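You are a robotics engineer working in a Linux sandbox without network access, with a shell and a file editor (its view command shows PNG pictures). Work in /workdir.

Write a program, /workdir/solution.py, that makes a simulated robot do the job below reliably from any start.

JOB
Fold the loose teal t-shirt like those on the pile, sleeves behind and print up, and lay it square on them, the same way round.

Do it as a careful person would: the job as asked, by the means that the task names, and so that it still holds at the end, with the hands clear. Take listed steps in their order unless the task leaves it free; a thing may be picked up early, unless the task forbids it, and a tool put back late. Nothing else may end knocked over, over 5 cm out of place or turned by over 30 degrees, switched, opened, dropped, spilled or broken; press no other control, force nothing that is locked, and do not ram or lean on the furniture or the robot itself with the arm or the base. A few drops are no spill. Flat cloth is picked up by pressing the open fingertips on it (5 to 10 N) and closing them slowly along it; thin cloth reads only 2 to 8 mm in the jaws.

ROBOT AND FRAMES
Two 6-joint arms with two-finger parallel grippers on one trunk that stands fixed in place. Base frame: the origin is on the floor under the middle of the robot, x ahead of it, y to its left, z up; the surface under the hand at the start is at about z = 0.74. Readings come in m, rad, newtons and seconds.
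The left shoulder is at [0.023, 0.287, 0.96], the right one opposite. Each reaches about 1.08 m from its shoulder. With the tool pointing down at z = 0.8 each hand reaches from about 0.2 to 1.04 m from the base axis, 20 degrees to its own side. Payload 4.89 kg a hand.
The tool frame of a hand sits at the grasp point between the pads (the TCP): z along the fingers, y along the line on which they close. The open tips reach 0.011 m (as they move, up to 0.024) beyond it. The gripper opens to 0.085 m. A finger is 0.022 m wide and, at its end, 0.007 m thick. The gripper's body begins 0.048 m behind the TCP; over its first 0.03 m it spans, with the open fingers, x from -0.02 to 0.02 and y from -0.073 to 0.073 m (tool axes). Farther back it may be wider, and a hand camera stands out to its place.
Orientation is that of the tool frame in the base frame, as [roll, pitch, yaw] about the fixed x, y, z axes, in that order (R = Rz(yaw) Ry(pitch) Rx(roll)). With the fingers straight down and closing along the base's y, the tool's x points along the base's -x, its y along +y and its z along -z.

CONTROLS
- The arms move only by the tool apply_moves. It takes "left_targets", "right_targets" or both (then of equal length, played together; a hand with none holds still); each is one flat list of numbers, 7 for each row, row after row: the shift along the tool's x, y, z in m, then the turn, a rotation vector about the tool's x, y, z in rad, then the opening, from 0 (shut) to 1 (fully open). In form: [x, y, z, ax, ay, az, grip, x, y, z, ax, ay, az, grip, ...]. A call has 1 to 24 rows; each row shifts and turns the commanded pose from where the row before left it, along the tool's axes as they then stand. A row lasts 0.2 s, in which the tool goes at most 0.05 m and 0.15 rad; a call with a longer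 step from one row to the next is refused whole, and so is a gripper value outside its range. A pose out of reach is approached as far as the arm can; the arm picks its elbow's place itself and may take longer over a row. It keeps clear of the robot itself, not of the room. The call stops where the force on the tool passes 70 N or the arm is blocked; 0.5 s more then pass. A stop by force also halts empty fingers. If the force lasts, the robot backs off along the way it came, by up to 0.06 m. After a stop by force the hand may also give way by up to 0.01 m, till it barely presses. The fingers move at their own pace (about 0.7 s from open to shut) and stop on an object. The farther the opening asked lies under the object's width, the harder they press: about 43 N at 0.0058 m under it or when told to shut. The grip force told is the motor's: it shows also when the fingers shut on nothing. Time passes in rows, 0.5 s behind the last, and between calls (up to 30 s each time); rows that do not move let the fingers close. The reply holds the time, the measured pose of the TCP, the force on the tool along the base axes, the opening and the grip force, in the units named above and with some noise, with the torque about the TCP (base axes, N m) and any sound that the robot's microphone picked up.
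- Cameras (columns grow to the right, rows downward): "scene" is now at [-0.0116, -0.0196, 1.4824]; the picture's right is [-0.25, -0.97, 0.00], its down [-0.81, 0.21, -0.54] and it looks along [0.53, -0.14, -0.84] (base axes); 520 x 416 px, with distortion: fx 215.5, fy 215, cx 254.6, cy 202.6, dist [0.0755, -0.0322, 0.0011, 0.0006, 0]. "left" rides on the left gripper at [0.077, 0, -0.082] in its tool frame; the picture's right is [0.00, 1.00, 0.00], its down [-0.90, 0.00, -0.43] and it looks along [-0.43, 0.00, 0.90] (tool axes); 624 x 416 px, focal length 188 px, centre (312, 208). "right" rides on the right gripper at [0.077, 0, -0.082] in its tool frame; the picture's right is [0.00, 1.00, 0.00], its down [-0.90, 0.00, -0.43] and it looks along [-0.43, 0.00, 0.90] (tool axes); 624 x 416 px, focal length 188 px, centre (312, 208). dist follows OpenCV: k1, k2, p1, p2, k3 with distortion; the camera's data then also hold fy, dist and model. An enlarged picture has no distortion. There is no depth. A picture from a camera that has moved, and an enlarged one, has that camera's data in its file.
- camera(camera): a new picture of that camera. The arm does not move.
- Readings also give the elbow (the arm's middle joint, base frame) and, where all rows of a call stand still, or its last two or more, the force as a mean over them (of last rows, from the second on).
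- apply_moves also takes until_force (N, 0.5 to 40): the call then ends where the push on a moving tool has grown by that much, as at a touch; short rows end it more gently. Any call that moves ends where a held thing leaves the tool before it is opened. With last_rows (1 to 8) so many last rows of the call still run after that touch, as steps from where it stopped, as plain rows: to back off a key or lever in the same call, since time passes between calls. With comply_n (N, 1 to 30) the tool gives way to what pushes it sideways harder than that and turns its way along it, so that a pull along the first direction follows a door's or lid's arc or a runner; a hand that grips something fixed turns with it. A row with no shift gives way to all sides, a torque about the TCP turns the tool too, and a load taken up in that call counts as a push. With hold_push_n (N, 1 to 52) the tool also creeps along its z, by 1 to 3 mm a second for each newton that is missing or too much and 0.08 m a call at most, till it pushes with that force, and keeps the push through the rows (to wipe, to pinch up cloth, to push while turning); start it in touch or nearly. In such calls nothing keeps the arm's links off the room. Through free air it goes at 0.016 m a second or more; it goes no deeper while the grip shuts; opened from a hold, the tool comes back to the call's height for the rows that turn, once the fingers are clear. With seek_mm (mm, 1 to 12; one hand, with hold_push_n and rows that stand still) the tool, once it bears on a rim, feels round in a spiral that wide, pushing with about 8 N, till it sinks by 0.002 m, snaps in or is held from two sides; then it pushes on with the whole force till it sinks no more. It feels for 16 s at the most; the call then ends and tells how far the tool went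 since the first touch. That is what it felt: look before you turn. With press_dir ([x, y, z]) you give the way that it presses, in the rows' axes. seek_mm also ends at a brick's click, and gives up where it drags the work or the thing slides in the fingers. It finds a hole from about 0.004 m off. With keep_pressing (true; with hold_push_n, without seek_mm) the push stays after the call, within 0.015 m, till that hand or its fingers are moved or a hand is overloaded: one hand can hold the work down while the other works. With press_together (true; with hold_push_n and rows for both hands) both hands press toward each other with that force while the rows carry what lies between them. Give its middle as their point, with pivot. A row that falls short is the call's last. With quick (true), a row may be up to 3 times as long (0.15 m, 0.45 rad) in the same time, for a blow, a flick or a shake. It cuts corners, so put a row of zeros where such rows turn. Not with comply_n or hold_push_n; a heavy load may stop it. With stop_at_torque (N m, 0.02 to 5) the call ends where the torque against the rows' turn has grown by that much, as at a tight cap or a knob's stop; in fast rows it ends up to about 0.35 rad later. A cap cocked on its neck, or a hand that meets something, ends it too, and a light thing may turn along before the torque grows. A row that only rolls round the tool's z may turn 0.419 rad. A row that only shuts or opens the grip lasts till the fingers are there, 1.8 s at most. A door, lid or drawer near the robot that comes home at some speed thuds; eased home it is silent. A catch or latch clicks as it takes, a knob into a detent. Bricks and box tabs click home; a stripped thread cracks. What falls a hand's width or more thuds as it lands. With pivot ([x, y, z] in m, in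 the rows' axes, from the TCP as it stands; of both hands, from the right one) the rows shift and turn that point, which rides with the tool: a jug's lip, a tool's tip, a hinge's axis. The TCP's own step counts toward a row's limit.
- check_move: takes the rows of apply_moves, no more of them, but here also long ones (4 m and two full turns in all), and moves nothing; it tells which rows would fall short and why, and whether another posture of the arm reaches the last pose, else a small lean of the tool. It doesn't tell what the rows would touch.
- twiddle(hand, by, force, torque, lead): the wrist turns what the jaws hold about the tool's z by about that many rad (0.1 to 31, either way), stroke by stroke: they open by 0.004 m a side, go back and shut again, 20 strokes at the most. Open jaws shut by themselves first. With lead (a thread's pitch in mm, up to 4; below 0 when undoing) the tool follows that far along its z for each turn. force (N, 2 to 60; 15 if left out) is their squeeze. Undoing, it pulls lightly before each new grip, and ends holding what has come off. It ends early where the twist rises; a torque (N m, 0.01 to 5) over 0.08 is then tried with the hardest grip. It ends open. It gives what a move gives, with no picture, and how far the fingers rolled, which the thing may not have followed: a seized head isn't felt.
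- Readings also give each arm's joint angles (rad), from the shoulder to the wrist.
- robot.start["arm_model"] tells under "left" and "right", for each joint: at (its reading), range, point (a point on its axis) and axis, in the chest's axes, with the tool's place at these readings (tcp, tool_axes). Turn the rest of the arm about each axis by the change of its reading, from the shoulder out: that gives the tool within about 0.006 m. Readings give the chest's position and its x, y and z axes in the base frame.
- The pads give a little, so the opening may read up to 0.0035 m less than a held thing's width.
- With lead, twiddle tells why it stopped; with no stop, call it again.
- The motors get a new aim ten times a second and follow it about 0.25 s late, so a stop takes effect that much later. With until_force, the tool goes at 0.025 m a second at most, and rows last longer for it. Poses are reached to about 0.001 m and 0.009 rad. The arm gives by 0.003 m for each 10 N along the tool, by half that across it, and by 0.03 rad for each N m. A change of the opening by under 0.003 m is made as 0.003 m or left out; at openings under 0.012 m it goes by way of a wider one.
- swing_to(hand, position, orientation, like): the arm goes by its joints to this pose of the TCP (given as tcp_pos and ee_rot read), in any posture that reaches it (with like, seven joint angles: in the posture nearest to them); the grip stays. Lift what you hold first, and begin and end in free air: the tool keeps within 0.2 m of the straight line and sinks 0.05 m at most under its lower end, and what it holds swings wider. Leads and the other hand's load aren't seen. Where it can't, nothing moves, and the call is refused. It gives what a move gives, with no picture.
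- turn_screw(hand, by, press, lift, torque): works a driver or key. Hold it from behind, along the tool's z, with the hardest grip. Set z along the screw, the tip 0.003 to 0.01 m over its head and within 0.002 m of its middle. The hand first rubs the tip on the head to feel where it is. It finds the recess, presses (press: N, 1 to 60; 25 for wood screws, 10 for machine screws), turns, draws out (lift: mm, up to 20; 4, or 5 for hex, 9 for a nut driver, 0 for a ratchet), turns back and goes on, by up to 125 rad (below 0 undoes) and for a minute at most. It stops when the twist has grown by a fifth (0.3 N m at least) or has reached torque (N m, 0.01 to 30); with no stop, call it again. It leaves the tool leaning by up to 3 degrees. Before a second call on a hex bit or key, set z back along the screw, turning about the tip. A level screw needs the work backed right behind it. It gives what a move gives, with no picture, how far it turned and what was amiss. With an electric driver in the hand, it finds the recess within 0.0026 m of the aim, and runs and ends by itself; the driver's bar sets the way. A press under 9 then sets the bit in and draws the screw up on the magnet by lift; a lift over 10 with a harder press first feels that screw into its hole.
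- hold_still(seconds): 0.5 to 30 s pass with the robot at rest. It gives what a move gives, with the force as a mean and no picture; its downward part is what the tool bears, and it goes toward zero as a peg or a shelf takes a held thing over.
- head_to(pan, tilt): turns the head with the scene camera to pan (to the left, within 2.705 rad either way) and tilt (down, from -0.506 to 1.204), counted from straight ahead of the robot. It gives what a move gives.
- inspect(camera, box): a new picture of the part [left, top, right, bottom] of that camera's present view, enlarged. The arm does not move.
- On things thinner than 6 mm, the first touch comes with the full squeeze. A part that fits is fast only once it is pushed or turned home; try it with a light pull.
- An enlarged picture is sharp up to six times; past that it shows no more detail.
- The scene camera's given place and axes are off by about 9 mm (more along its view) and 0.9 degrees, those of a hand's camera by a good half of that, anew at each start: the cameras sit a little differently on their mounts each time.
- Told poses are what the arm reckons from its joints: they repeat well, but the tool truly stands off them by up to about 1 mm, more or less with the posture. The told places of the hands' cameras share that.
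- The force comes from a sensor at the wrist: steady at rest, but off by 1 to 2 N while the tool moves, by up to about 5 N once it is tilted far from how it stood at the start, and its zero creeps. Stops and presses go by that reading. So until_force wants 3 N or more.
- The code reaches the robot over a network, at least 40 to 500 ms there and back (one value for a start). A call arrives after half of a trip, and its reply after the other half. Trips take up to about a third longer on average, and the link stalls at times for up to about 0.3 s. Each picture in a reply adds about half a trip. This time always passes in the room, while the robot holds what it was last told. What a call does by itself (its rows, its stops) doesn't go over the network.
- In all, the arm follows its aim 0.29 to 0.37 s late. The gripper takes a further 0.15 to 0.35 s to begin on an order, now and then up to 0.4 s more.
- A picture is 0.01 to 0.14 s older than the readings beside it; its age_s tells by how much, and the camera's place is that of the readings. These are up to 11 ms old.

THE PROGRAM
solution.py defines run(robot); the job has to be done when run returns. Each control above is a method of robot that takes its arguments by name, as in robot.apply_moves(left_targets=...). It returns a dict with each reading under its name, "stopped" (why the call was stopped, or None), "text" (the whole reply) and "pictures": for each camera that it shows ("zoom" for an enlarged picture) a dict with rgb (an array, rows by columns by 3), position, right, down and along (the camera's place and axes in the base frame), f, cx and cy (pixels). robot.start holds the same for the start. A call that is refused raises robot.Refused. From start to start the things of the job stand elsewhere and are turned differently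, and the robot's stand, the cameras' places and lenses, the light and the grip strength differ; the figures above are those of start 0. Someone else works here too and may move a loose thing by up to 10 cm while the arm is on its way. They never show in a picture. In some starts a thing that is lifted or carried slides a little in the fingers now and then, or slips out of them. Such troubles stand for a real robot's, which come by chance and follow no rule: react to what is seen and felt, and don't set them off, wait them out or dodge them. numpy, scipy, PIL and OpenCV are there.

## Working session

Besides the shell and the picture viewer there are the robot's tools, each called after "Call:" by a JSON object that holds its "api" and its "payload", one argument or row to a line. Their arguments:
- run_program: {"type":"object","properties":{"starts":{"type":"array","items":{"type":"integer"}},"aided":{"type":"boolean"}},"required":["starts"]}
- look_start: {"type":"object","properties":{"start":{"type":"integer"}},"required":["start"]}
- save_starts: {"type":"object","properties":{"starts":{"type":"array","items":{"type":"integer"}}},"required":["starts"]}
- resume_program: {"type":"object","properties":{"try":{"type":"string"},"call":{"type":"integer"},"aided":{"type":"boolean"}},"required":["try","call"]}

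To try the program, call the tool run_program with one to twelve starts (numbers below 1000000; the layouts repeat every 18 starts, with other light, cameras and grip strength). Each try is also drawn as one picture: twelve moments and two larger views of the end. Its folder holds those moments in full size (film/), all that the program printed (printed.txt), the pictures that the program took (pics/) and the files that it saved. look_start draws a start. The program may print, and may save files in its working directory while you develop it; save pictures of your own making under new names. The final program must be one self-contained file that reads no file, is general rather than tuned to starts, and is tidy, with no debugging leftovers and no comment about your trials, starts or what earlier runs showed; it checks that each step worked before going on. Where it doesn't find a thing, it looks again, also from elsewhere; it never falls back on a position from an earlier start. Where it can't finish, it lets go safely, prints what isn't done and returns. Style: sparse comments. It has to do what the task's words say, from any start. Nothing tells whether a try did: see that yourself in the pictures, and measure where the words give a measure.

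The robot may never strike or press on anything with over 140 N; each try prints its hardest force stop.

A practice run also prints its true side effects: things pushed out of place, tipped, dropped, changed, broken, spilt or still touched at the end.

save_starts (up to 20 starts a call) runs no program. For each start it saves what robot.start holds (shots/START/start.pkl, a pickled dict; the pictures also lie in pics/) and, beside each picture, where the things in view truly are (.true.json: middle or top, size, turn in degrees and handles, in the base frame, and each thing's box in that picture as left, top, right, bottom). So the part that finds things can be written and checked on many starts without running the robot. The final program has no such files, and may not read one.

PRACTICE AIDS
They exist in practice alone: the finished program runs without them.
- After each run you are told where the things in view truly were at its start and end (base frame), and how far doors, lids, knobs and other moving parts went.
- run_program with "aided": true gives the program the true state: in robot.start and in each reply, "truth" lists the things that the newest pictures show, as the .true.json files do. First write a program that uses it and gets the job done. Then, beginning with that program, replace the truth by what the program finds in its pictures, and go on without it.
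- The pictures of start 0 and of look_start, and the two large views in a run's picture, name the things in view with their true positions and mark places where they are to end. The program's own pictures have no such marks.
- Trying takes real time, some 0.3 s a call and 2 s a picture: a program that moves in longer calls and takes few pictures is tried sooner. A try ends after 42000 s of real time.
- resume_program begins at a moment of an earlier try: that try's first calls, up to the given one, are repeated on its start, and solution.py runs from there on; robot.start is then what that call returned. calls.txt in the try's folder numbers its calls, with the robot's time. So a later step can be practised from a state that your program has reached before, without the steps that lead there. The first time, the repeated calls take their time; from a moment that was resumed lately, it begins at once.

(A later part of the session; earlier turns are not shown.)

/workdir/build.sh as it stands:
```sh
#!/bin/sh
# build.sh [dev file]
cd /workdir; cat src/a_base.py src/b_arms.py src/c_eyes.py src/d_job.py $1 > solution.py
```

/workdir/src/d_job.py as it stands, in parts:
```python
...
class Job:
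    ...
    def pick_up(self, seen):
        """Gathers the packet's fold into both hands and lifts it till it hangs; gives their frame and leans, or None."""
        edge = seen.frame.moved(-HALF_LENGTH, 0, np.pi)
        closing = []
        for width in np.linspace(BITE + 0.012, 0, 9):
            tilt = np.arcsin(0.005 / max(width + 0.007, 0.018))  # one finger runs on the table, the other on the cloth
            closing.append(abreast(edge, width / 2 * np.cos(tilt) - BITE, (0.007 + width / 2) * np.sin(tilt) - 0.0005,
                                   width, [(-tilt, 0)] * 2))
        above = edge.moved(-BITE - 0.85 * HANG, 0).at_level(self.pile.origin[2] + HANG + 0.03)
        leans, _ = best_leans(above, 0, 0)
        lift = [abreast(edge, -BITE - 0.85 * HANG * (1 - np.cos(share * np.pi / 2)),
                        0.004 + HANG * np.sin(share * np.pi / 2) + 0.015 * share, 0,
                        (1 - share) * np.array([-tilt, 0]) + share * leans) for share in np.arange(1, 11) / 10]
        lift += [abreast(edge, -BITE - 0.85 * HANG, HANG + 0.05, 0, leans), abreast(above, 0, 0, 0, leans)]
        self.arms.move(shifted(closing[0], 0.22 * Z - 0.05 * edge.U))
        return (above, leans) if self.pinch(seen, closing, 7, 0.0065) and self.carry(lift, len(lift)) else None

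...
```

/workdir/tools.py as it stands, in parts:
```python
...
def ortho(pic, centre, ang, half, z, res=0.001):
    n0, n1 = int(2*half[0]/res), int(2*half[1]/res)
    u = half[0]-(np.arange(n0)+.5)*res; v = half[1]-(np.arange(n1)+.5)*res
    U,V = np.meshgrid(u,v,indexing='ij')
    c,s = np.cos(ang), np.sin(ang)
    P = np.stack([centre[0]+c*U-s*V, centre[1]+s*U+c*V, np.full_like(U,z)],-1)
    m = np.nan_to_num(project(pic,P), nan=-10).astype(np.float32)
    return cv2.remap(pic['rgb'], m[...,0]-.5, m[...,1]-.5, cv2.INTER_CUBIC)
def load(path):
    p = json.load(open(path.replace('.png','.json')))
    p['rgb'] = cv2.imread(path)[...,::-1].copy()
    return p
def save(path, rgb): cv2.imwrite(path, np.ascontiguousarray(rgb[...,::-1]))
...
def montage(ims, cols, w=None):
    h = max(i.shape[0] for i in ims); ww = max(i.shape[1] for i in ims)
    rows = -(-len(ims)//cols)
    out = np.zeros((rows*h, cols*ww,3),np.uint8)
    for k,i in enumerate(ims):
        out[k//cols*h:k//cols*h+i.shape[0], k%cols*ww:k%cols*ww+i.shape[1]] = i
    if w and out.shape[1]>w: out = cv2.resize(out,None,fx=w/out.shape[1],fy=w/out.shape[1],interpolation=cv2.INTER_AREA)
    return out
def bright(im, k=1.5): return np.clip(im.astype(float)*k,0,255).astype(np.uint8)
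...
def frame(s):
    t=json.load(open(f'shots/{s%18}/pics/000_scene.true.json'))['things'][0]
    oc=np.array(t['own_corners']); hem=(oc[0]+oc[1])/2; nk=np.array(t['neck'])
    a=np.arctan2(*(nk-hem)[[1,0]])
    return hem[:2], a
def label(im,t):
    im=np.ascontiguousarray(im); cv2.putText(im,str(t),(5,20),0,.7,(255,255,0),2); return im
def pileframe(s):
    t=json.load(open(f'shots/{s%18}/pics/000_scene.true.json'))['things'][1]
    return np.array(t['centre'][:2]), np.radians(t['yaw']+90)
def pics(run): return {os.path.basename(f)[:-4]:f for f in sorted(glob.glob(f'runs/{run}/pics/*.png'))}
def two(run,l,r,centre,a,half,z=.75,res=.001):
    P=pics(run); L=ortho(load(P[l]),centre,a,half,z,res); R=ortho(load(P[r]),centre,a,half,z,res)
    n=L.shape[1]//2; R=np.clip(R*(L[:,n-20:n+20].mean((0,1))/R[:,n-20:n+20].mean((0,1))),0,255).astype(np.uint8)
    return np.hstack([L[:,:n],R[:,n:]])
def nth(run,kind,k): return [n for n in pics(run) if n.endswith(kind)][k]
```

```bash
cd /workdir && sed -i 's/lifts it till it hangs; gives their frame and leans, or None\./lets it hang; gives their frame and leans, or None./' src/d_job.py && ./build.sh && (OMP_NUM_THREADS=1 python3 mock2.py 144 147 149 154 > /tmp/m1.txt 2>&1 & OMP_NUM_THREADS=1 python3 mock2.py 158 159 155 151 > /tmp/m2.txt 2>&1; wait; cat /tmp/m1.txt /tmp/m2.txt)
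```

```text
144 time 131.3 calls 86 gap (np.float64(0.022), 'w2', 'upper') 14
147 !! close lay_down:733<put_on_pile:752 1 (np.float64(0.012), 'knuckle', 'upper')
147 !! close lay_down:740<put_on_pile:752 1 (np.float64(0.005), 'knuckle', 'upper')
147 !! close lay_down:743<put_on_pile:752 1 (np.float64(0.013), 'knuckle', 'upper')
147 time 130.3 calls 86 gap (np.float64(0.005), 'knuckle', 'upper') 14
149 !! close lay_down:729<put_on_pile:752 1 (np.float64(0.015), 'w2', 'upper')
149 time 133.3 calls 86 gap (np.float64(0.015), 'w2', 'upper') 14
154 !! close lay_down:740<put_on_pile:752 2 (np.float64(0.015), 'knuckle', 'upper')
154 time 132.9 calls 86 gap (np.float64(0.015), 'knuckle', 'upper') 13
158 !! close lay_down:743<put_on_pile:752 1 (np.float64(-0.008), 'upper', 'upper')
158 time 134.8 calls 87 gap (np.float64(-0.008), 'upper', 'upper') 14
159 time 130.9 calls 86 gap (np.float64(0.029), 'w2', 'w2') 15
155 !! close lay_down:740<put_on_pile:752 3 (np.float64(0.016), 'knuckle', 'upper')
155 time 130.9 calls 86 gap (np.float64(0.016), 'knuckle', 'upper') 13
151 time 130.5 calls 86 gap (np.float64(0.02), 'w2', 'upper') 13
```

```bash
cd /workdir && rm -f log.txt && ./build.sh && python3 -m pyflakes solution.py; python3 -c "import solution" && md5sum solution.py && cp solution.py exp/final_a.py
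```

```text
268aa35ab155d2cee2d35a55016dd690  solution.py
python3.13: No module named pyflakes
```

Call:
{"api": "run_program", "payload": {
  "starts": [140,141,142,143,144,145,146,147,148,149,150,151]
}}

```text
start 140: the program ran to its end; ended at 155 s after 89 calls; force stops 0; side effects: none; picture: runs/018_start140/film.png
truly, at the start (base frame, m): teal recital t-shirt middle [0.508, 0.022, 0.742], its own corners (two of the hem, then the upper outer ends) [[0.244, -0.154, 0.742], [0.253, 0.21, 0.743], [0.642, 0.293, 0.743], [0.628, -0.256, 0.743]], the middle of its top edge [0.732, 0.016, 0.742], 100% lying open; folded recital t-shirt middle [0.467, -0.484, 0.792], turned -118.0 degrees; folded recital t-shirt middle [0.465, -0.487, 0.771], turned -117.0 degrees; folded recital t-shirt middle [0.473, -0.485, 0.75], turned -120.0 degrees
truly, at the end (base frame, m): teal recital t-shirt middle [0.456, -0.473, 0.815], its own corners (two of the hem, then the upper outer ends) [[0.59, -0.494, 0.813], [0.543, -0.557, 0.809], [0.506, -0.445, 0.823], [0.462, -0.535, 0.811]], the middle of its top edge [0.563, -0.533, 0.81], 27% lying open; folded recital t-shirt middle [0.467, -0.484, 0.792], turned -118.0 degrees; folded recital t-shirt middle [0.465, -0.487, 0.771], turned -117.0 degrees; folded recital t-shirt middle [0.473, -0.485, 0.75], turned -120.0 degrees

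start 141: the program ran to its end; ended at 160 s after 87 calls; force stops 0; side effects: none; picture: runs/018_start141/film.png
truly, at the start (base frame, m): teal recital t-shirt middle [0.642, -0.079, 0.742], its own corners (two of the hem, then the upper outer ends) [[0.402, -0.287, 0.742], [0.365, 0.076, 0.743], [0.74, 0.207, 0.743], [0.796, -0.339, 0.743]], the middle of its top edge [0.865, -0.056, 0.742], 100% lying open; folded recital t-shirt middle [0.524, -0.447, 0.792], turned -97.0 degrees; folded recital t-shirt middle [0.526, -0.458, 0.771], turned -96.0 degrees; folded recital t-shirt middle [0.532, -0.455, 0.75], turned -98.0 degrees
truly, at the end (base frame, m): teal recital t-shirt middle [0.515, -0.447, 0.815], its own corners (two of the hem, then the upper outer ends) [[0.633, -0.422, 0.81], [0.622, -0.516, 0.809], [0.563, -0.405, 0.818], [0.545, -0.502, 0.814]], the middle of its top edge [0.637, -0.474, 0.804], 27% lying open; folded recital t-shirt middle [0.524, -0.447, 0.792], turned -97.0 degrees; folded recital t-shirt middle [0.526, -0.458, 0.771], turned -96.0 degrees; folded recital t-shirt middle [0.532, -0.455, 0.75], turned -98.0 degrees

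start 142: the program ran to its end; ended at 161 s after 87 calls; force stops 0; side effects: none; picture: runs/018_start142/film.png
truly, at the start (base frame, m): teal recital t-shirt middle [0.624, -0.004, 0.742], its own corners (two of the hem, then the upper outer ends) [[0.379, -0.206, 0.742], [0.351, 0.158, 0.743], [0.729, 0.279, 0.743], [0.772, -0.268, 0.743]], the middle of its top edge [0.847, 0.013, 0.742], 100% lying open; folded recital t-shirt middle [0.455, -0.432, 0.792], turned -109.0 degrees; folded recital t-shirt middle [0.455, -0.443, 0.771], turned -108.0 degrees; folded recital t-shirt middle [0.462, -0.437, 0.75], turned -111.0 degrees
truly, at the end (base frame, m): teal recital t-shirt middle [0.444, -0.431, 0.814], its own corners (two of the hem, then the upper outer ends) [[0.58, -0.416, 0.811], [0.537, -0.517, 0.809], [0.49, -0.391, 0.816], [0.452, -0.497, 0.812]], the middle of its top edge [0.559, -0.478, 0.805], 28% lying open; folded recital t-shirt middle [0.455, -0.432, 0.792], turned -109.0 degrees; folded recital t-shirt middle [0.455, -0.443, 0.771], turned -108.0 degrees; folded recital t-shirt middle [0.462, -0.437, 0.75], turned -111.0 degrees

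start 143: the program ran to its end; ended at 152 s after 86 calls; force stops 0; side effects: none; picture: runs/018_start143/film.png
truly, at the start (base frame, m): teal recital t-shirt middle [0.554, 0.126, 0.742], its own corners (two of the hem, then the upper outer ends) [[0.33, -0.1, 0.742], [0.266, 0.26, 0.742], [0.631, 0.418, 0.743], [0.727, -0.122, 0.743]], the middle of its top edge [0.774, 0.165, 0.742], 100% lying open; folded recital t-shirt middle [0.536, -0.353, 0.792], turned -84.0 degrees; folded recital t-shirt middle [0.543, -0.354, 0.771], turned -83.0 degrees; folded recital t-shirt middle [0.548, -0.349, 0.75], turned -85.0 degrees
truly, at the end (base frame, m): teal recital t-shirt middle [0.526, -0.357, 0.814], its own corners (two of the hem, then the upper outer ends) [[0.643, -0.3, 0.813], [0.648, -0.39, 0.812], [0.561, -0.302, 0.817], [0.578, -0.397, 0.815]], the middle of its top edge [0.648, -0.35, 0.811], 27% lying open; folded recital t-shirt middle [0.536, -0.353, 0.792], turned -84.0 degrees; folded recital t-shirt middle [0.543, -0.354, 0.771], turned -83.0 degrees; folded recital t-shirt middle [0.548, -0.349, 0.75], turned -85.0 degrees

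start 144: the program ran to its end; ended at 145 s after 86 calls; force stops 0; side effects: none; picture: runs/018_start144/film.png
truly, at the start (base frame, m): teal recital t-shirt middle [0.651, -0.127, 0.742], its own corners (two of the hem, then the upper outer ends) [[0.408, -0.332, 0.742], [0.376, 0.032, 0.743], [0.753, 0.157, 0.743], [0.801, -0.39, 0.743]], the middle of its top edge [0.874, -0.108, 0.742], 100% lying open; folded recital t-shirt middle [0.595, -0.554, 0.792], turned -96.0 degrees; folded recital t-shirt middle [0.596, -0.565, 0.771], turned -95.0 degrees; folded recital t-shirt middle [0.602, -0.562, 0.75], turned -98.0 degrees
truly, at the end (base frame, m): teal recital t-shirt middle [0.59, -0.555, 0.815], its own corners (two of the hem, then the upper outer ends) [[0.702, -0.524, 0.811], [0.696, -0.623, 0.813], [0.654, -0.528, 0.82], [0.631, -0.596, 0.815]], the middle of its top edge [0.708, -0.571, 0.812], 27% lying open; folded recital t-shirt middle [0.595, -0.554, 0.792], turned -96.0 degrees; folded recital t-shirt middle [0.596, -0.565, 0.771], turned -95.0 degrees; folded recital t-shirt middle [0.602, -0.562, 0.75], turned -98.0 degrees

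start 145: the program ran to its end; ended at 151 s after 87 calls; force stops 0; side effects: none; picture: runs/018_start145/film.png
truly, at the start (base frame, m): teal recital t-shirt middle [0.57, 0.039, 0.742], its own corners (two of the hem, then the upper outer ends) [[0.292, -0.113, 0.742], [0.332, 0.249, 0.743], [0.727, 0.298, 0.743], [0.666, -0.248, 0.743]], the middle of its top edge [0.792, 0.014, 0.742], 100% lying open; folded recital t-shirt middle [0.504, -0.472, 0.792], turned -107.0 degrees; folded recital t-shirt middle [0.504, -0.484, 0.771], turned -105.0 degrees; folded recital t-shirt middle [0.511, -0.478, 0.75], turned -108.0 degrees
truly, at the end (base frame, m): teal recital t-shirt middle [0.489, -0.465, 0.814], its own corners (two of the hem, then the upper outer ends) [[0.613, -0.449, 0.813], [0.589, -0.542, 0.807], [0.545, -0.429, 0.818], [0.524, -0.519, 0.816]], the middle of its top edge [0.604, -0.5, 0.807], 28% lying open; folded recital t-shirt middle [0.504, -0.472, 0.792], turned -107.0 degrees; folded recital t-shirt middle [0.504, -0.484, 0.771], turned -105.0 degrees; folded recital t-shirt middle [0.511, -0.478, 0.75], turned -108.0 degrees

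start 146: the program ran to its end; ended at 188 s after 86 calls; force stops 0; side effects: none; picture: runs/018_start146/film.png
truly, at the start (base frame, m): teal recital t-shirt middle [0.591, 0.088, 0.742], its own corners (two of the hem, then the upper outer ends) [[0.351, -0.119, 0.742], [0.314, 0.244, 0.743], [0.69, 0.374, 0.743], [0.745, -0.172, 0.743]], the middle of its top edge [0.814, 0.11, 0.742], 100% lying open; folded recital t-shirt middle [0.487, -0.368, 0.792], turned -115.0 degrees; folded recital t-shirt middle [0.486, -0.374, 0.771], turned -114.0 degrees; folded recital t-shirt middle [0.494, -0.369, 0.75], turned -116.0 degrees
truly, at the end (base frame, m): teal recital t-shirt middle [0.477, -0.363, 0.814], its own corners (two of the hem, then the upper outer ends) [[0.61, -0.38, 0.812], [0.561, -0.485, 0.818], [0.523, -0.313, 0.819], [0.489, -0.423, 0.813]], the middle of its top edge [0.586, -0.414, 0.81], 27% lying open; folded recital t-shirt middle [0.487, -0.368, 0.792], turned -115.0 degrees; folded recital t-shirt middle [0.486, -0.374, 0.771], turned -114.0 degrees; folded recital t-shirt middle [0.494, -0.369, 0.75], turned -116.0 degrees

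start 147: the program ran to its end; ended at 153 s after 86 calls; force stops 0; side effects: none; picture: runs/018_start147/film.png
truly, at the start (base frame, m): teal recital t-shirt middle [0.518, -0.026, 0.742], its own corners (two of the hem, then the upper outer ends) [[0.266, -0.219, 0.742], [0.251, 0.146, 0.743], [0.634, 0.253, 0.743], [0.655, -0.296, 0.743]], the middle of its top edge [0.742, -0.018, 0.742], 100% lying open; folded recital t-shirt middle [0.389, -0.459, 0.792], turned -91.0 degrees; folded recital t-shirt middle [0.392, -0.465, 0.771], turned -90.0 degrees; folded recital t-shirt middle [0.397, -0.461, 0.75], turned -92.0 degrees
truly, at the end (base frame, m): teal recital t-shirt middle [0.373, -0.451, 0.814], its own corners (two of the hem, then the upper outer ends) [[0.482, -0.377, 0.806], [0.494, -0.509, 0.808], [0.423, -0.411, 0.813], [0.422, -0.495, 0.814]], the middle of its top edge [0.493, -0.445, 0.804], 28% lying open; folded recital t-shirt middle [0.389, -0.459, 0.792], turned -91.0 degrees; folded recital t-shirt middle [0.392, -0.465, 0.771], turned -90.0 degrees; folded recital t-shirt middle [0.397, -0.461, 0.75], turned -92.0 degrees

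start 148: the program ran to its end; ended at 160 s after 86 calls; force stops 0; side effects: none; picture: runs/018_start148/film.png
truly, at the start (base frame, m): teal recital t-shirt middle [0.599, 0.026, 0.742], its own corners (two of the hem, then the upper outer ends) [[0.34, -0.157, 0.742], [0.339, 0.208, 0.743], [0.725, 0.301, 0.743], [0.726, -0.248, 0.743]], the middle of its top edge [0.823, 0.026, 0.742], 100% lying open; folded recital t-shirt middle [0.519, -0.468, 0.792], turned -93.0 degrees; folded recital t-shirt middle [0.521, -0.476, 0.771], turned -92.0 degrees; folded recital t-shirt middle [0.527, -0.472, 0.75], turned -94.0 degrees
truly, at the end (base frame, m): teal recital t-shirt middle [0.509, -0.468, 0.815], its own corners (two of the hem, then the upper outer ends) [[0.63, -0.43, 0.812], [0.621, -0.527, 0.815], [0.55, -0.414, 0.822], [0.545, -0.523, 0.814]], the middle of its top edge [0.635, -0.472, 0.808], 27% lying open; folded recital t-shirt middle [0.519, -0.468, 0.792], turned -93.0 degrees; folded recital t-shirt middle [0.521, -0.476, 0.771], turned -92.0 degrees; folded recital t-shirt middle [0.527, -0.472, 0.75], turned -94.0 degrees

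start 149: the program ran to its end; ended at 166 s after 86 calls; force stops 0; side effects: none; picture: runs/018_start149/film.png
truly, at the start (base frame, m): teal recital t-shirt middle [0.606, -0.091, 0.742], its own corners (two of the hem, then the upper outer ends) [[0.369, -0.302, 0.742], [0.327, 0.06, 0.743], [0.7, 0.197, 0.743], [0.764, -0.348, 0.743]], the middle of its top edge [0.828, -0.064, 0.742], 100% lying open; folded recital t-shirt middle [0.464, -0.593, 0.792], turned -80.0 degrees; folded recital t-shirt middle [0.471, -0.593, 0.771], turned -79.0 degrees; folded recital t-shirt middle [0.475, -0.586, 0.75], turned -82.0 degrees
truly, at the end (base frame, m): teal recital t-shirt middle [0.453, -0.593, 0.815], its own corners (two of the hem, then the upper outer ends) [[0.552, -0.52, 0.813], [0.571, -0.611, 0.807], [0.486, -0.537, 0.822], [0.505, -0.639, 0.814]], the middle of its top edge [0.577, -0.568, 0.804], 27% lying open; folded recital t-shirt middle [0.464, -0.593, 0.792], turned -80.0 degrees; folded recital t-shirt middle [0.471, -0.593, 0.771], turned -79.0 degrees; folded recital t-shirt middle [0.475, -0.586, 0.75], turned -82.0 degrees

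start 150: the program ran to its end; ended at 161 s after 89 calls; force stops 0; side effects: none; picture: runs/018_start150/film.png
truly, at the start (base frame, m): teal recital t-shirt middle [0.549, 0.077, 0.742], its own corners (two of the hem, then the upper outer ends) [[0.283, -0.097, 0.742], [0.296, 0.268, 0.743], [0.685, 0.347, 0.743], [0.667, -0.202, 0.743]], the middle of its top edge [0.773, 0.069, 0.742], 100% lying open; folded recital t-shirt middle [0.482, -0.454, 0.792], turned -120.0 degrees; folded recital t-shirt middle [0.48, -0.457, 0.771], turned -119.0 degrees; folded recital t-shirt middle [0.488, -0.455, 0.75], turned -122.0 degrees
truly, at the end (base frame, m): teal recital t-shirt middle [0.481, -0.457, 0.814], its own corners (two of the hem, then the upper outer ends) [[0.609, -0.473, 0.808], [0.554, -0.554, 0.809], [0.542, -0.43, 0.816], [0.492, -0.516, 0.814]], the middle of its top edge [0.585, -0.521, 0.805], 27% lying open; folded recital t-shirt middle [0.482, -0.454, 0.792], turned -120.0 degrees; folded recital t-shirt middle [0.48, -0.457, 0.771], turned -119.0 degrees; folded recital t-shirt middle [0.488, -0.455, 0.75], turned -122.0 degrees

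start 151: the program ran to its end; ended at 148 s after 86 calls; force stops 0; side effects: none; picture: runs/018_start151/film.png
truly, at the start (base frame, m): teal recital t-shirt middle [0.627, -0.046, 0.742], its own corners (two of the hem, then the upper outer ends) [[0.353, -0.206, 0.742], [0.383, 0.158, 0.743], [0.776, 0.217, 0.743], [0.73, -0.33, 0.743]], the middle of its top edge [0.85, -0.064, 0.742], 100% lying open; folded recital t-shirt middle [0.493, -0.503, 0.792], turned -67.0 degrees; folded recital t-shirt middle [0.499, -0.509, 0.771], turned -66.0 degrees; folded recital t-shirt middle [0.502, -0.5, 0.75], turned -69.0 degrees
truly, at the end (base frame, m): teal recital t-shirt middle [0.483, -0.507, 0.814], its own corners (two of the hem, then the upper outer ends) [[0.576, -0.418, 0.813], [0.624, -0.522, 0.815], [0.5, -0.445, 0.817], [0.544, -0.541, 0.817]], the middle of its top edge [0.591, -0.455, 0.809], 27% lying open; folded recital t-shirt middle [0.493, -0.503, 0.792], turned -68.0 degrees; folded recital t-shirt middle [0.5, -0.508, 0.771], turned -67.0 degrees; folded recital t-shirt middle [0.502, -0.5, 0.75], turned -69.0 degrees
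```

```bash
cd /workdir; cat rv.py tools.py; for d in runs/018_*; do echo $d; cat $d/printed.txt; done; ls runs/018_start140 runs/018_start140/film; ls runs/018_start140/pics | tail -8
```

```text
"""review helpers for runs of the vision program"""
import re, ast
from tools import *
import importlib.util
def src():
    ns={}; exec(''.join(open(f'src/{f}.py').read() for f in('a_base','b_arms','c_eyes','d_job')),ns); return ns
X=src()
def info(run):
    L=open(f'runs/{run}/log.txt').read().split('\n'); d={'log':L}
    for l in L:
        if l.startswith('SURVEY'):
            a,b=l[7:].split(' MOUNTS '); a=ast.literal_eval(a); d['table']=X['Frame'](a[:3],a[3]); d['mounts']={k:np.array(v) for k,v in ast.literal_eval(b).items()}; d['mounts']['scene']=np.zeros(6)
        if l.startswith('PILE ['): a=ast.literal_eval(l[5:]); d['pile']=X['Frame'](a[:3],a[3])
        if l.startswith('LOCATE'): a=ast.literal_eval(re.search(r'\[.*?\]',l).group()); d.setdefault('seen',[]).append(X['Frame'](a[:3],a[3]))
    return d
def view(run,name,d): return X['View'](load(pics(run)[name]),name.split('_')[1],d['mounts'])
def top(run,name,d,F,h,half=(.16,.16),res=.0007,k=1.4):
    v=view(run,name,d); place,axes=v.camera(); p=dict(v.picture,position=place,right=axes[:,0],down=axes[:,1],along=axes[:,2])
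    return bright(ortho(p,F.origin,F.angle,half,F.origin[2]+h,res),k)
def box(im,hu,hv,half=(.16,.16),res=.0007,col=(255,255,0)):
    im=np.ascontiguousarray(im); cv2.rectangle(im,(int((half[1]-hv)/res),int((half[0]-hu)/res)),(int((half[1]+hv)/res),int((half[0]+hu)/res)),col,1); return im
def finals(runs,cols=4):
    ims=[]
    for r in runs:
        d=info(r)
        if 'pile' not in d: continue
        ims.append(label(box(top(r,nth(r,'right',-1),d,d['pile'],.012),.122,.1075),r.split('start')[1]))
    save('v/a.png',montage(ims,cols))
import numpy as np, cv2, json, pickle, glob, os
def project(pic, P):
    d = np.asarray(P, float) - np.asarray(pic['position'])
    z = d @ np.asarray(pic['along'])
    z = np.where(z > 1e-3, z, np.nan)
    x = d @ np.asarray(pic['right']) / z
    y = d @ np.asarray(pic['down']) / z
    if pic.get('dist') is not None:
        k1,k2,p1,p2,k3 = pic['dist']
        r2 = x*x+y*y
        g = 1+k1*r2+k2*r2**2+k3*r2**3
        x, y = x*g+2*p1*x*y+p2*(r2+2*x*x), y*g+p1*(r2+2*y*y)+2*p2*x*y
        x = np.where(r2<3.0, x, np.nan)
    return np.stack([pic['cx']+pic['f']*x, pic['cy']+pic.get('fy',pic['f'])*y], -1)
def ortho(pic, centre, ang, half, z, res=0.001):
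    n0, n1 = int(2*half[0]/res), int(2*half[1]/res)
    u = half[0]-(np.arange(n0)+.5)*res; v = half[1]-(np.arange(n1)+.5)*res
    U,V = np.meshgrid(u,v,indexing='ij')
    c,s = np.cos(ang), np.sin(ang)
    P = np.stack([centre[0]+c*U-s*V, centre[1]+s*U+c*V, np.full_like(U,z)],-1)
    m = np.nan_to_num(project(pic,P), nan=-10).astype(np.float32)
    return cv2.remap(pic['rgb'], m[...,0]-.5, m[...,1]-.5, cv2.INTER_CUBIC)
def load(path):
    p = json.load(open(path.replace('.png','.json')))
    p['rgb'] = cv2.imread(path)[...,::-1].copy()
    return p
def save(path, rgb): cv2.imwrite(path, np.ascontiguousarray(rgb[...,::-1]))
def grid(im, half, res=0.001, step=0.05):
    im = im.copy()
    for k in range(-20,21):
        r = int(round((half[0]-k*step)/res)); c = int(round((half[1]-k*step)/res))
        col = (255,255,0) if k==0 else (255,255,255)
        if 0<=r<im.shape[0]: im[r,::4]=col
        if 0<=c<im.shape[1]: im[::4,c]=col
    return im
def montage(ims, cols, w=None):
    h = max(i.shape[0] for i in ims); ww = max(i.shape[1] for i in ims)
    rows = -(-len(ims)//cols)
    out = np.zeros((rows*h, cols*ww,3),np.uint8)
    for k,i in enumerate(ims):
        out[k//cols*h:k//cols*h+i.shape[0], k%cols*ww:k%cols*ww+i.shape[1]] = i
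    if w and out.shape[1]>w: out = cv2.resize(out,None,fx=w/out.shape[1],fy=w/out.shape[1],interpolation=cv2.INTER_AREA)
    return out
def bright(im, k=1.5): return np.clip(im.astype(float)*k,0,255).astype(np.uint8)
def sheet(run, names=None, cols=3, out='v/a.png', w=1872, k=1.4):
    fs = sorted(glob.glob(f'runs/{run}/pics/*.png'))
    if names is not None: fs = [f for f in fs if any(n in os.path.basename(f) for n in names)]
    ims=[]
    for f in fs:
        im = bright(load(f)['rgb'],k)
        s = min(624/im.shape[1], 416/im.shape[0])
        im = cv2.resize(im,None,fx=s,fy=s,interpolation=cv2.INTER_AREA)
        cv2.putText(im, os.path.basename(f)[:-4], (5,18), 0, .6, (255,255,0), 2); ims.append(im)
    save(out, montage(ims, cols, w))
def frame(s):
    t=json.load(open(f'shots/{s%18}/pics/000_scene.true.json'))['things'][0]
    oc=np.array(t['own_corners']); hem=(oc[0]+oc[1])/2; nk=np.array(t['neck'])
    a=np.arctan2(*(nk-hem)[[1,0]])
    return hem[:2], a
def label(im,t):
    im=np.ascontiguousarray(im); cv2.putText(im,str(t),(5,20),0,.7,(255,255,0),2); return im
def pileframe(s):
    t=json.load(open(f'shots/{s%18}/pics/000_scene.true.json'))['things'][1]
    return np.array(t['centre'][:2]), np.radians(t['yaw']+90)
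def pics(run): return {os.path.basename(f)[:-4]:f for f in sorted(glob.glob(f'runs/{run}/pics/*.png'))}
def two(run,l,r,centre,a,half,z=.75,res=.001):
    P=pics(run); L=ortho(load(P[l]),centre,a,half,z,res); R=ortho(load(P[r]),centre,a,half,z,res)
    n=L.shape[1]//2; R=np.clip(R*(L[:,n-20:n+20].mean((0,1))/R[:,n-20:n+20].mean((0,1))),0,255).astype(np.uint8)
    return np.hstack([L[:,:n],R[:,n:]])
def nth(run,kind,k): return [n for n in pics(run) if n.endswith(kind)][k]
runs/018_start140
runs/018_start141
runs/018_start142
runs/018_start143
runs/018_start144
runs/018_start145
runs/018_start146
runs/018_start147
runs/018_start148
runs/018_start149
runs/018_start150
runs/018_start151
runs/018_start140:
calls.txt
film
film.png
pics
printed.txt
solution.py

runs/018_start140/film:
00_0s.png
01_1s.png
02_15s.png
03_35s.png
04_46s.png
05_61s.png
06_73s.png
07_87s.png
08_100s.png
09_125s.png
10_141s.png
11_155s.png
093_right.json
093_right.png
101_left.json
101_left.png
102_right.json
102_right.png
110_right.json
110_right.png
```

View /workdir/runs/018_start147/film.png

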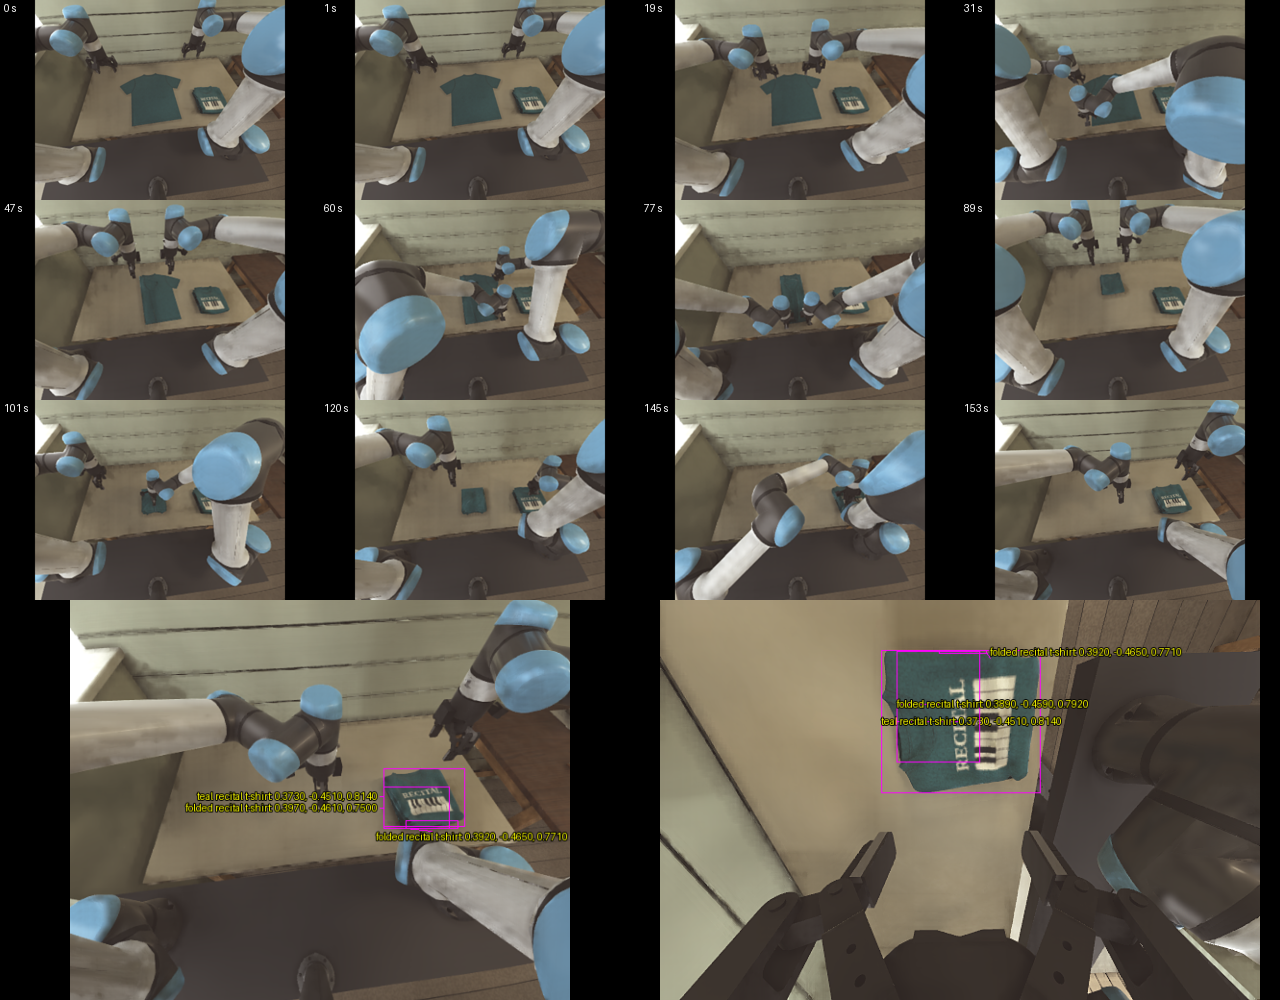

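```bash
cd /workdir && cat > fin.py <<'EOF'
"""top views of the first and the last picture of the pile, in the true pile's frame"""
import sys
from tools import *
def true_pile(s):
    t=json.load(open(f'shots/{s%18}/pics/000_scene.true.json'))['things'][1:]
    return t
def box(im,hu,hv,half,res,col):
    cv2.rectangle(im,(int((half[1]-hv)/res),int((half[0]-hu)/res)),(int((half[1]+hv)/res),int((half[0]+hu)/res)),col,1); return im
if __name__=='__main__':
    runs=sorted(sum([glob.glob(f'runs/{p}*') for p in sys.argv[1:]],[])); ims=[]
    for r in runs:
        r=os.path.basename(r); s=int(r.split('start')[1].split('_')[0]); c,a=pileframe(s)
        p=load(pics(r)[nth(r,'right',-1)]); half=(.16,.16); res=.0007
        im=np.ascontiguousarray(bright(ortho(p,c,a,half,.814,res),1.5))
        box(im,.122,.1075,half,res,(255,255,0)); box(im,.137,.1225,half,res,(255,0,0))
        ims.append(label(im,s))
    save('v/a.png',montage(ims,4))
EOF
python3 fin.py 018; python3 -c "
import json
for t in json.load(open('/workdir/shots/3/pics/000_scene.true.json'))['things']: print(t)"
```

```text
{'name': 'teal recital t-shirt', 'centre': [0.518, -0.027, 0.742], 'corners': [[0.252, 0.146, 0.743], [0.266, -0.219, 0.742], [0.655, -0.296, 0.743], [0.634, 0.252, 0.743]], 'top_z': 0.747, 'own_corners': [[0.266, -0.219, 0.742], [0.252, 0.146, 0.743], [0.634, 0.252, 0.743], [0.655, -0.296, 0.743]], 'lies_open': 1.0, 'neck': [0.742, -0.018, 0.742], 'box': [158, 146, 298, 265]}
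{'name': 'folded recital t-shirt', 'centre': [0.389, -0.459, 0.792], 'size': [0.215, 0.244, 0.021], 'yaw': -91.0, 'tilt': 0, 'foot_top_z': [0.781, 0.802], 'box': [322, 170, 399, 227]}
{'name': 'folded recital t-shirt', 'centre': [0.392, -0.465, 0.771], 'size': [0.215, 0.244, 0.021], 'yaw': -90.0, 'tilt': 0, 'foot_top_z': [0.759, 0.783], 'box': [322, 185, 398, 231]}
{'name': 'folded recital t-shirt', 'centre': [0.396, -0.461, 0.75], 'size': [0.215, 0.244, 0.021], 'yaw': -92.0, 'tilt': 0, 'foot_top_z': [0.738, 0.762], 'box': [318, 181, 390, 231]}
```

View /workdir/v/a.png

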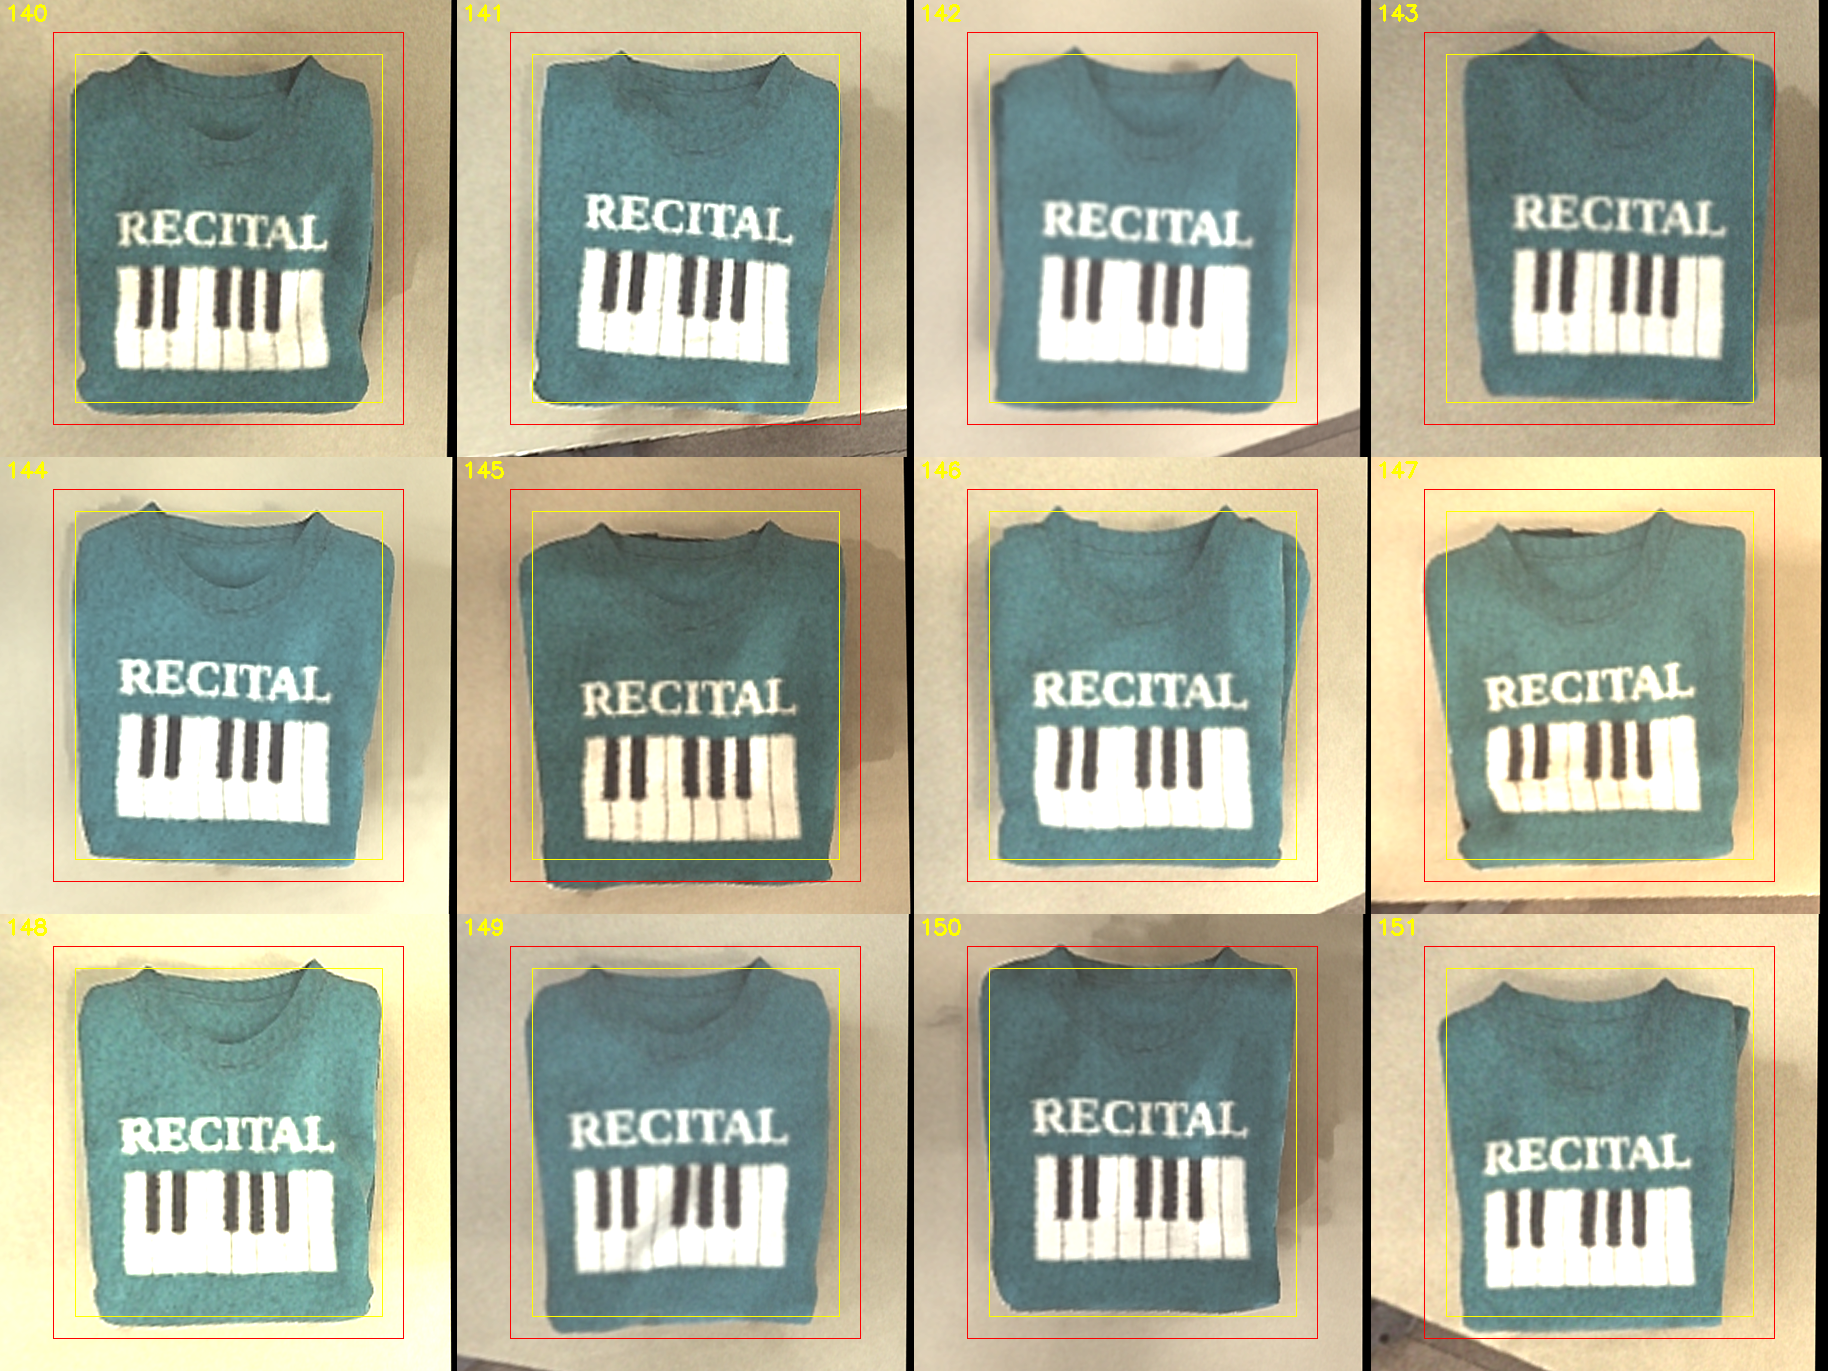

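```bash
cd /workdir && cat > exp/t018.txt <<'EOF'
140 [0.456, -0.473, 0.815] [[0.59, -0.494, 0.813], [0.543, -0.557, 0.809], [0.506, -0.445, 0.823], [0.462, -0.535, 0.811]] [0.563, -0.533, 0.81]
141 [0.515, -0.447, 0.815] [[0.633, -0.422, 0.81], [0.622, -0.516, 0.809], [0.563, -0.405, 0.818], [0.545, -0.502, 0.814]] [0.637, -0.474, 0.804]
142 [0.444, -0.431, 0.814] [[0.58, -0.416, 0.811], [0.537, -0.517, 0.809], [0.49, -0.391, 0.816], [0.452, -0.497, 0.812]] [0.559, -0.478, 0.805]
143 [0.526, -0.357, 0.814] [[0.643, -0.3, 0.813], [0.648, -0.39, 0.812], [0.561, -0.302, 0.817], [0.578, -0.397, 0.815]] [0.648, -0.35, 0.811]
144 [0.59, -0.555, 0.815] [[0.702, -0.524, 0.811], [0.696, -0.623, 0.813], [0.654, -0.528, 0.82], [0.631, -0.596, 0.815]] [0.708, -0.571, 0.812]
145 [0.489, -0.465, 0.814] [[0.613, -0.449, 0.813], [0.589, -0.542, 0.807], [0.545, -0.429, 0.818], [0.524, -0.519, 0.816]] [0.604, -0.5, 0.807]
146 [0.477, -0.363, 0.814] [[0.61, -0.38, 0.812], [0.561, -0.485, 0.818], [0.523, -0.313, 0.819], [0.489, -0.423, 0.813]] [0.586, -0.414, 0.81]
147 [0.373, -0.451, 0.814] [[0.482, -0.377, 0.806], [0.494, -0.509, 0.808], [0.423, -0.411, 0.813], [0.422, -0.495, 0.814]] [0.493, -0.445, 0.804]
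148 [0.509, -0.468, 0.815] [[0.63, -0.43, 0.812], [0.621, -0.527, 0.815], [0.55, -0.414, 0.822], [0.545, -0.523, 0.814]] [0.635, -0.472, 0.808]
149 [0.453, -0.593, 0.815] [[0.552, -0.52, 0.813], [0.571, -0.611, 0.807], [0.486, -0.537, 0.822], [0.505, -0.639, 0.814]] [0.577, -0.568, 0.804]
150 [0.481, -0.457, 0.814] [[0.609, -0.473, 0.808], [0.554, -0.554, 0.809], [0.542, -0.43, 0.816], [0.492, -0.516, 0.814]] [0.585, -0.521, 0.805]
151 [0.483, -0.507, 0.814] [[0.576, -0.418, 0.813], [0.624, -0.522, 0.815], [0.5, -0.445, 0.817], [0.544, -0.541, 0.817]] [0.591, -0.455, 0.809]
EOF
cat > tt.py <<'EOF'
import sys,re
from tools import *
for l in open(sys.argv[1]):
    n=[float(x) for x in re.findall(r'-?\d+\.?\d*',l)]; s=int(n[0]); P=np.array(n[1:]).reshape(-1,3); c,a=pileframe(s)
    R=np.array([[np.cos(a),-np.sin(a)],[np.sin(a),np.cos(a)]]); L=(P[:,:2]-c)@R*1000
    f=lambda p:'(%4.0f,%4.0f)'%tuple(p)
    ax=L[5]-L[0]
    print(s,s%18,'mid',f(L[0]),'neck',f(L[5]),'hem',f(L[1]),f(L[2]),'sleeves',f(L[3]),f(L[4]),'axis %.1f'%np.degrees(np.arctan2(ax[1],ax[0])))
EOF
python3 tt.py exp/t018.txt; grep -l -i "left the tool\|slid" runs/018_*/calls.txt; head -c 1500 runs/018_start146/calls.txt; echo; diff <(cut -c1-40 runs/018_start140/calls.txt | awk '{print $2,$3}') <(cut -c1-40 runs/018_start146/calls.txt| awk '{print $2,$3}') | head
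```

```text
140 14 mid ( -15,   5) neck ( 108,   2) hem ( 113,  49) ( 101, -29) sleeves (  16,  53) (  20, -47) axis -1.3
141 15 mid (  -9,  -1) neck ( 115, -13) hem ( 105,  38) ( 106, -57) sleeves (  34,  46) (  28, -52) axis -5.5
142 16 mid ( -11,  -3) neck ( 113, -10) hem ( 113,  56) ( 105, -54) sleeves (  20,  50) (  18, -62) axis -3.2
143 17 mid ( -10,  -3) neck ( 112,  -9) hem ( 112,  42) ( 108, -49) sleeves (  30,  48) (  37, -48) axis -2.7
144 0 mid (  -5,  -2) neck ( 114,  -5) hem ( 103,  41) ( 108, -58) sleeves (  56,  32) (  40, -38) axis -1.7
145 1 mid ( -16,   2) neck ( 104,   2) hem (  98,  54) ( 102, -42) sleeves (  27,  53) (  33, -39) axis 0.1
146 2 mid ( -11,   0) neck ( 109,   0) hem ( 117,  41) ( 117, -75) sleeves (   9,  65) (  25, -49) axis -0.1
147 3 mid ( -16,   8) neck ( 104,  16) hem (  92,  84) ( 106, -48) sleeves (  33,  49) (  34, -35) axis 3.9
148 4 mid ( -10,  -1) neck ( 116,   2) hem ( 109,  44) ( 105, -54) sleeves (  28,  56) (  29, -54) axis 1.2
149 5 mid ( -11,   2) neck ( 116,   5) hem (  99,  57) ( 102, -36) sleeves (  31,  51) (  32, -52) axis 1.4
150 6 mid (   1,  -3) neck ( 123,  -7) hem ( 119,  47) ( 112, -51) sleeves (  40,  51) (  40, -49) axis -1.6
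151 7 mid ( -11,   0) neck ( 109,   6) hem ( 110,  46) ( 113, -69) sleeves (  29,  51) (  32, -55) axis 2.7
1 0.8 s camera
2 1.8 s camera
3 4.8 s apply_moves
4 7.1 s apply_moves
5 10.8 s apply_moves
6 12.1 s apply_moves
7 14.3 s apply_moves
8 14.7 s camera
9 15.4 s camera
10 18.8 s apply_moves
11 19.2 s camera
12 19.9 s camera
13 23.4 s apply_moves
14 26.6 s apply_moves
15 27.2 s camera
16 27.9 s camera
17 30.2 s apply_moves
18 30.7 s camera
19 31.4 s camera
20 35.7 s apply_moves
21 38.5 s apply_moves
22 39.0 s camera
23 39.7 s camera
24 41.8 s apply_moves
25 44.8 s apply_moves
26 48.2 s apply_moves
27 51.6 s apply_moves
28 53.9 s apply_moves
29 57.1 s apply_moves
30 57.6 s camera
31 58.3 s camera
32 62.8 s apply_moves
33 65.6 s apply_moves
34 66.1 s camera
35 66.7 s camera
36 69.4 s apply_moves
37 72.4 s apply_moves
38 75.8 s apply_moves
39 79.2 s apply_moves
40 82.7 s apply_moves
41 85.9 s apply_moves
42 86.4 s camera
43 87.1 s camera
44 90.7 s apply_moves
45 91.4 s camera
46 92.1 s camera
47 94.2 s apply_moves
48 97.1 s apply_moves
49 101.3 s apply_moves
50 104.6 s apply_moves
51 106.6 s apply_moves
52 107.1 s camera
53 107.8 s camera
54 111.3 s apply_moves
55 111.9 s camera
56 112.6 s camera
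57 115.1 s apply_moves
58 116.7 s apply_moves
59 122.5 s apply_moves
60 127.2 s apply_moves
61 131.4 s apply_moves
62 131.9 s camera
63 132.6 s camera
64 135.6 s apply_moves
65 136.0 s camera
66 139.0 s apply_moves
67 143.8 s apply_moves
68 145.0 s apply_moves
69 147.1 s apply_moves
70 147.5 s camera
71 151.9 s apply_moves
72 154.1 s apply_moves
73 154.5 s camera
74 155.2 s camera
75 157.2 
1,9c1,7
< 0.1 s
< 0.6 s
< 2.8 s
< 4.7 s
< 8.4 s
< 9.3 s
< 11.3 s
< 11.4 s
< 11.6 s
```

```bash
cd /workdir && ls runs/018_start146/pics/*.png | xargs -n1 basename | tr '\n' ' '; cat > stages.py <<'EOF'
import sys
from tools import *
ims=[]
for r in sys.argv[1:]:
    s=int(r.split('start')[1]); hem,a=frame(s); U=np.array([np.cos(a),np.sin(a)]); c=hem+.25*U
    L=[n for n in pics(r) if n.endswith('left')]; R=[n for n in pics(r) if n.endswith('right')]
    # left pictures: 0 start,1-3 survey,4 locate,5 unmoved,6 locate,7 unmoved,8 strip,9 unmoved,10 packet,11 unmoved,12 turned
    off=0 if L[0].startswith('000') else -1
    for k,cc,half,z in((8,c,(.27,.14),.745),(10,c+.125*U,(.16,.14),.755),(12,c-.065*U,(.16,.14),.755)):
        l=L[k+off]; rr='%03d_right'%(int(l[:3])+1)
        ims.append(label(bright(two(r,l,rr,cc,a,half,z,res=.001 if k==8 else .0006),1.5),f'{s} {l[:3]}'))
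save('v/a.png',montage(ims,6,1900))
EOF
python3 stages.py 018_start146 018_start147 018_start151 018_start140
```

```text
000_left.png 000_right.png 000_scene.png 001_scene.png 002_scene.png 010_left.png 011_right.png 013_left.png 014_right.png 019_left.png 020_right.png 022_left.png 023_right.png 027_left.png 028_right.png 038_left.png 039_right.png 043_left.png 044_right.png 054_left.png 055_right.png 058_left.png 059_right.png 067_left.png 068_right.png 071_left.png 072_right.png 080_left.png 081_right.png 083_right.png 090_right.png 093_left.png 094_right.png 101_left.png 102_right.png 110_right.png 
```

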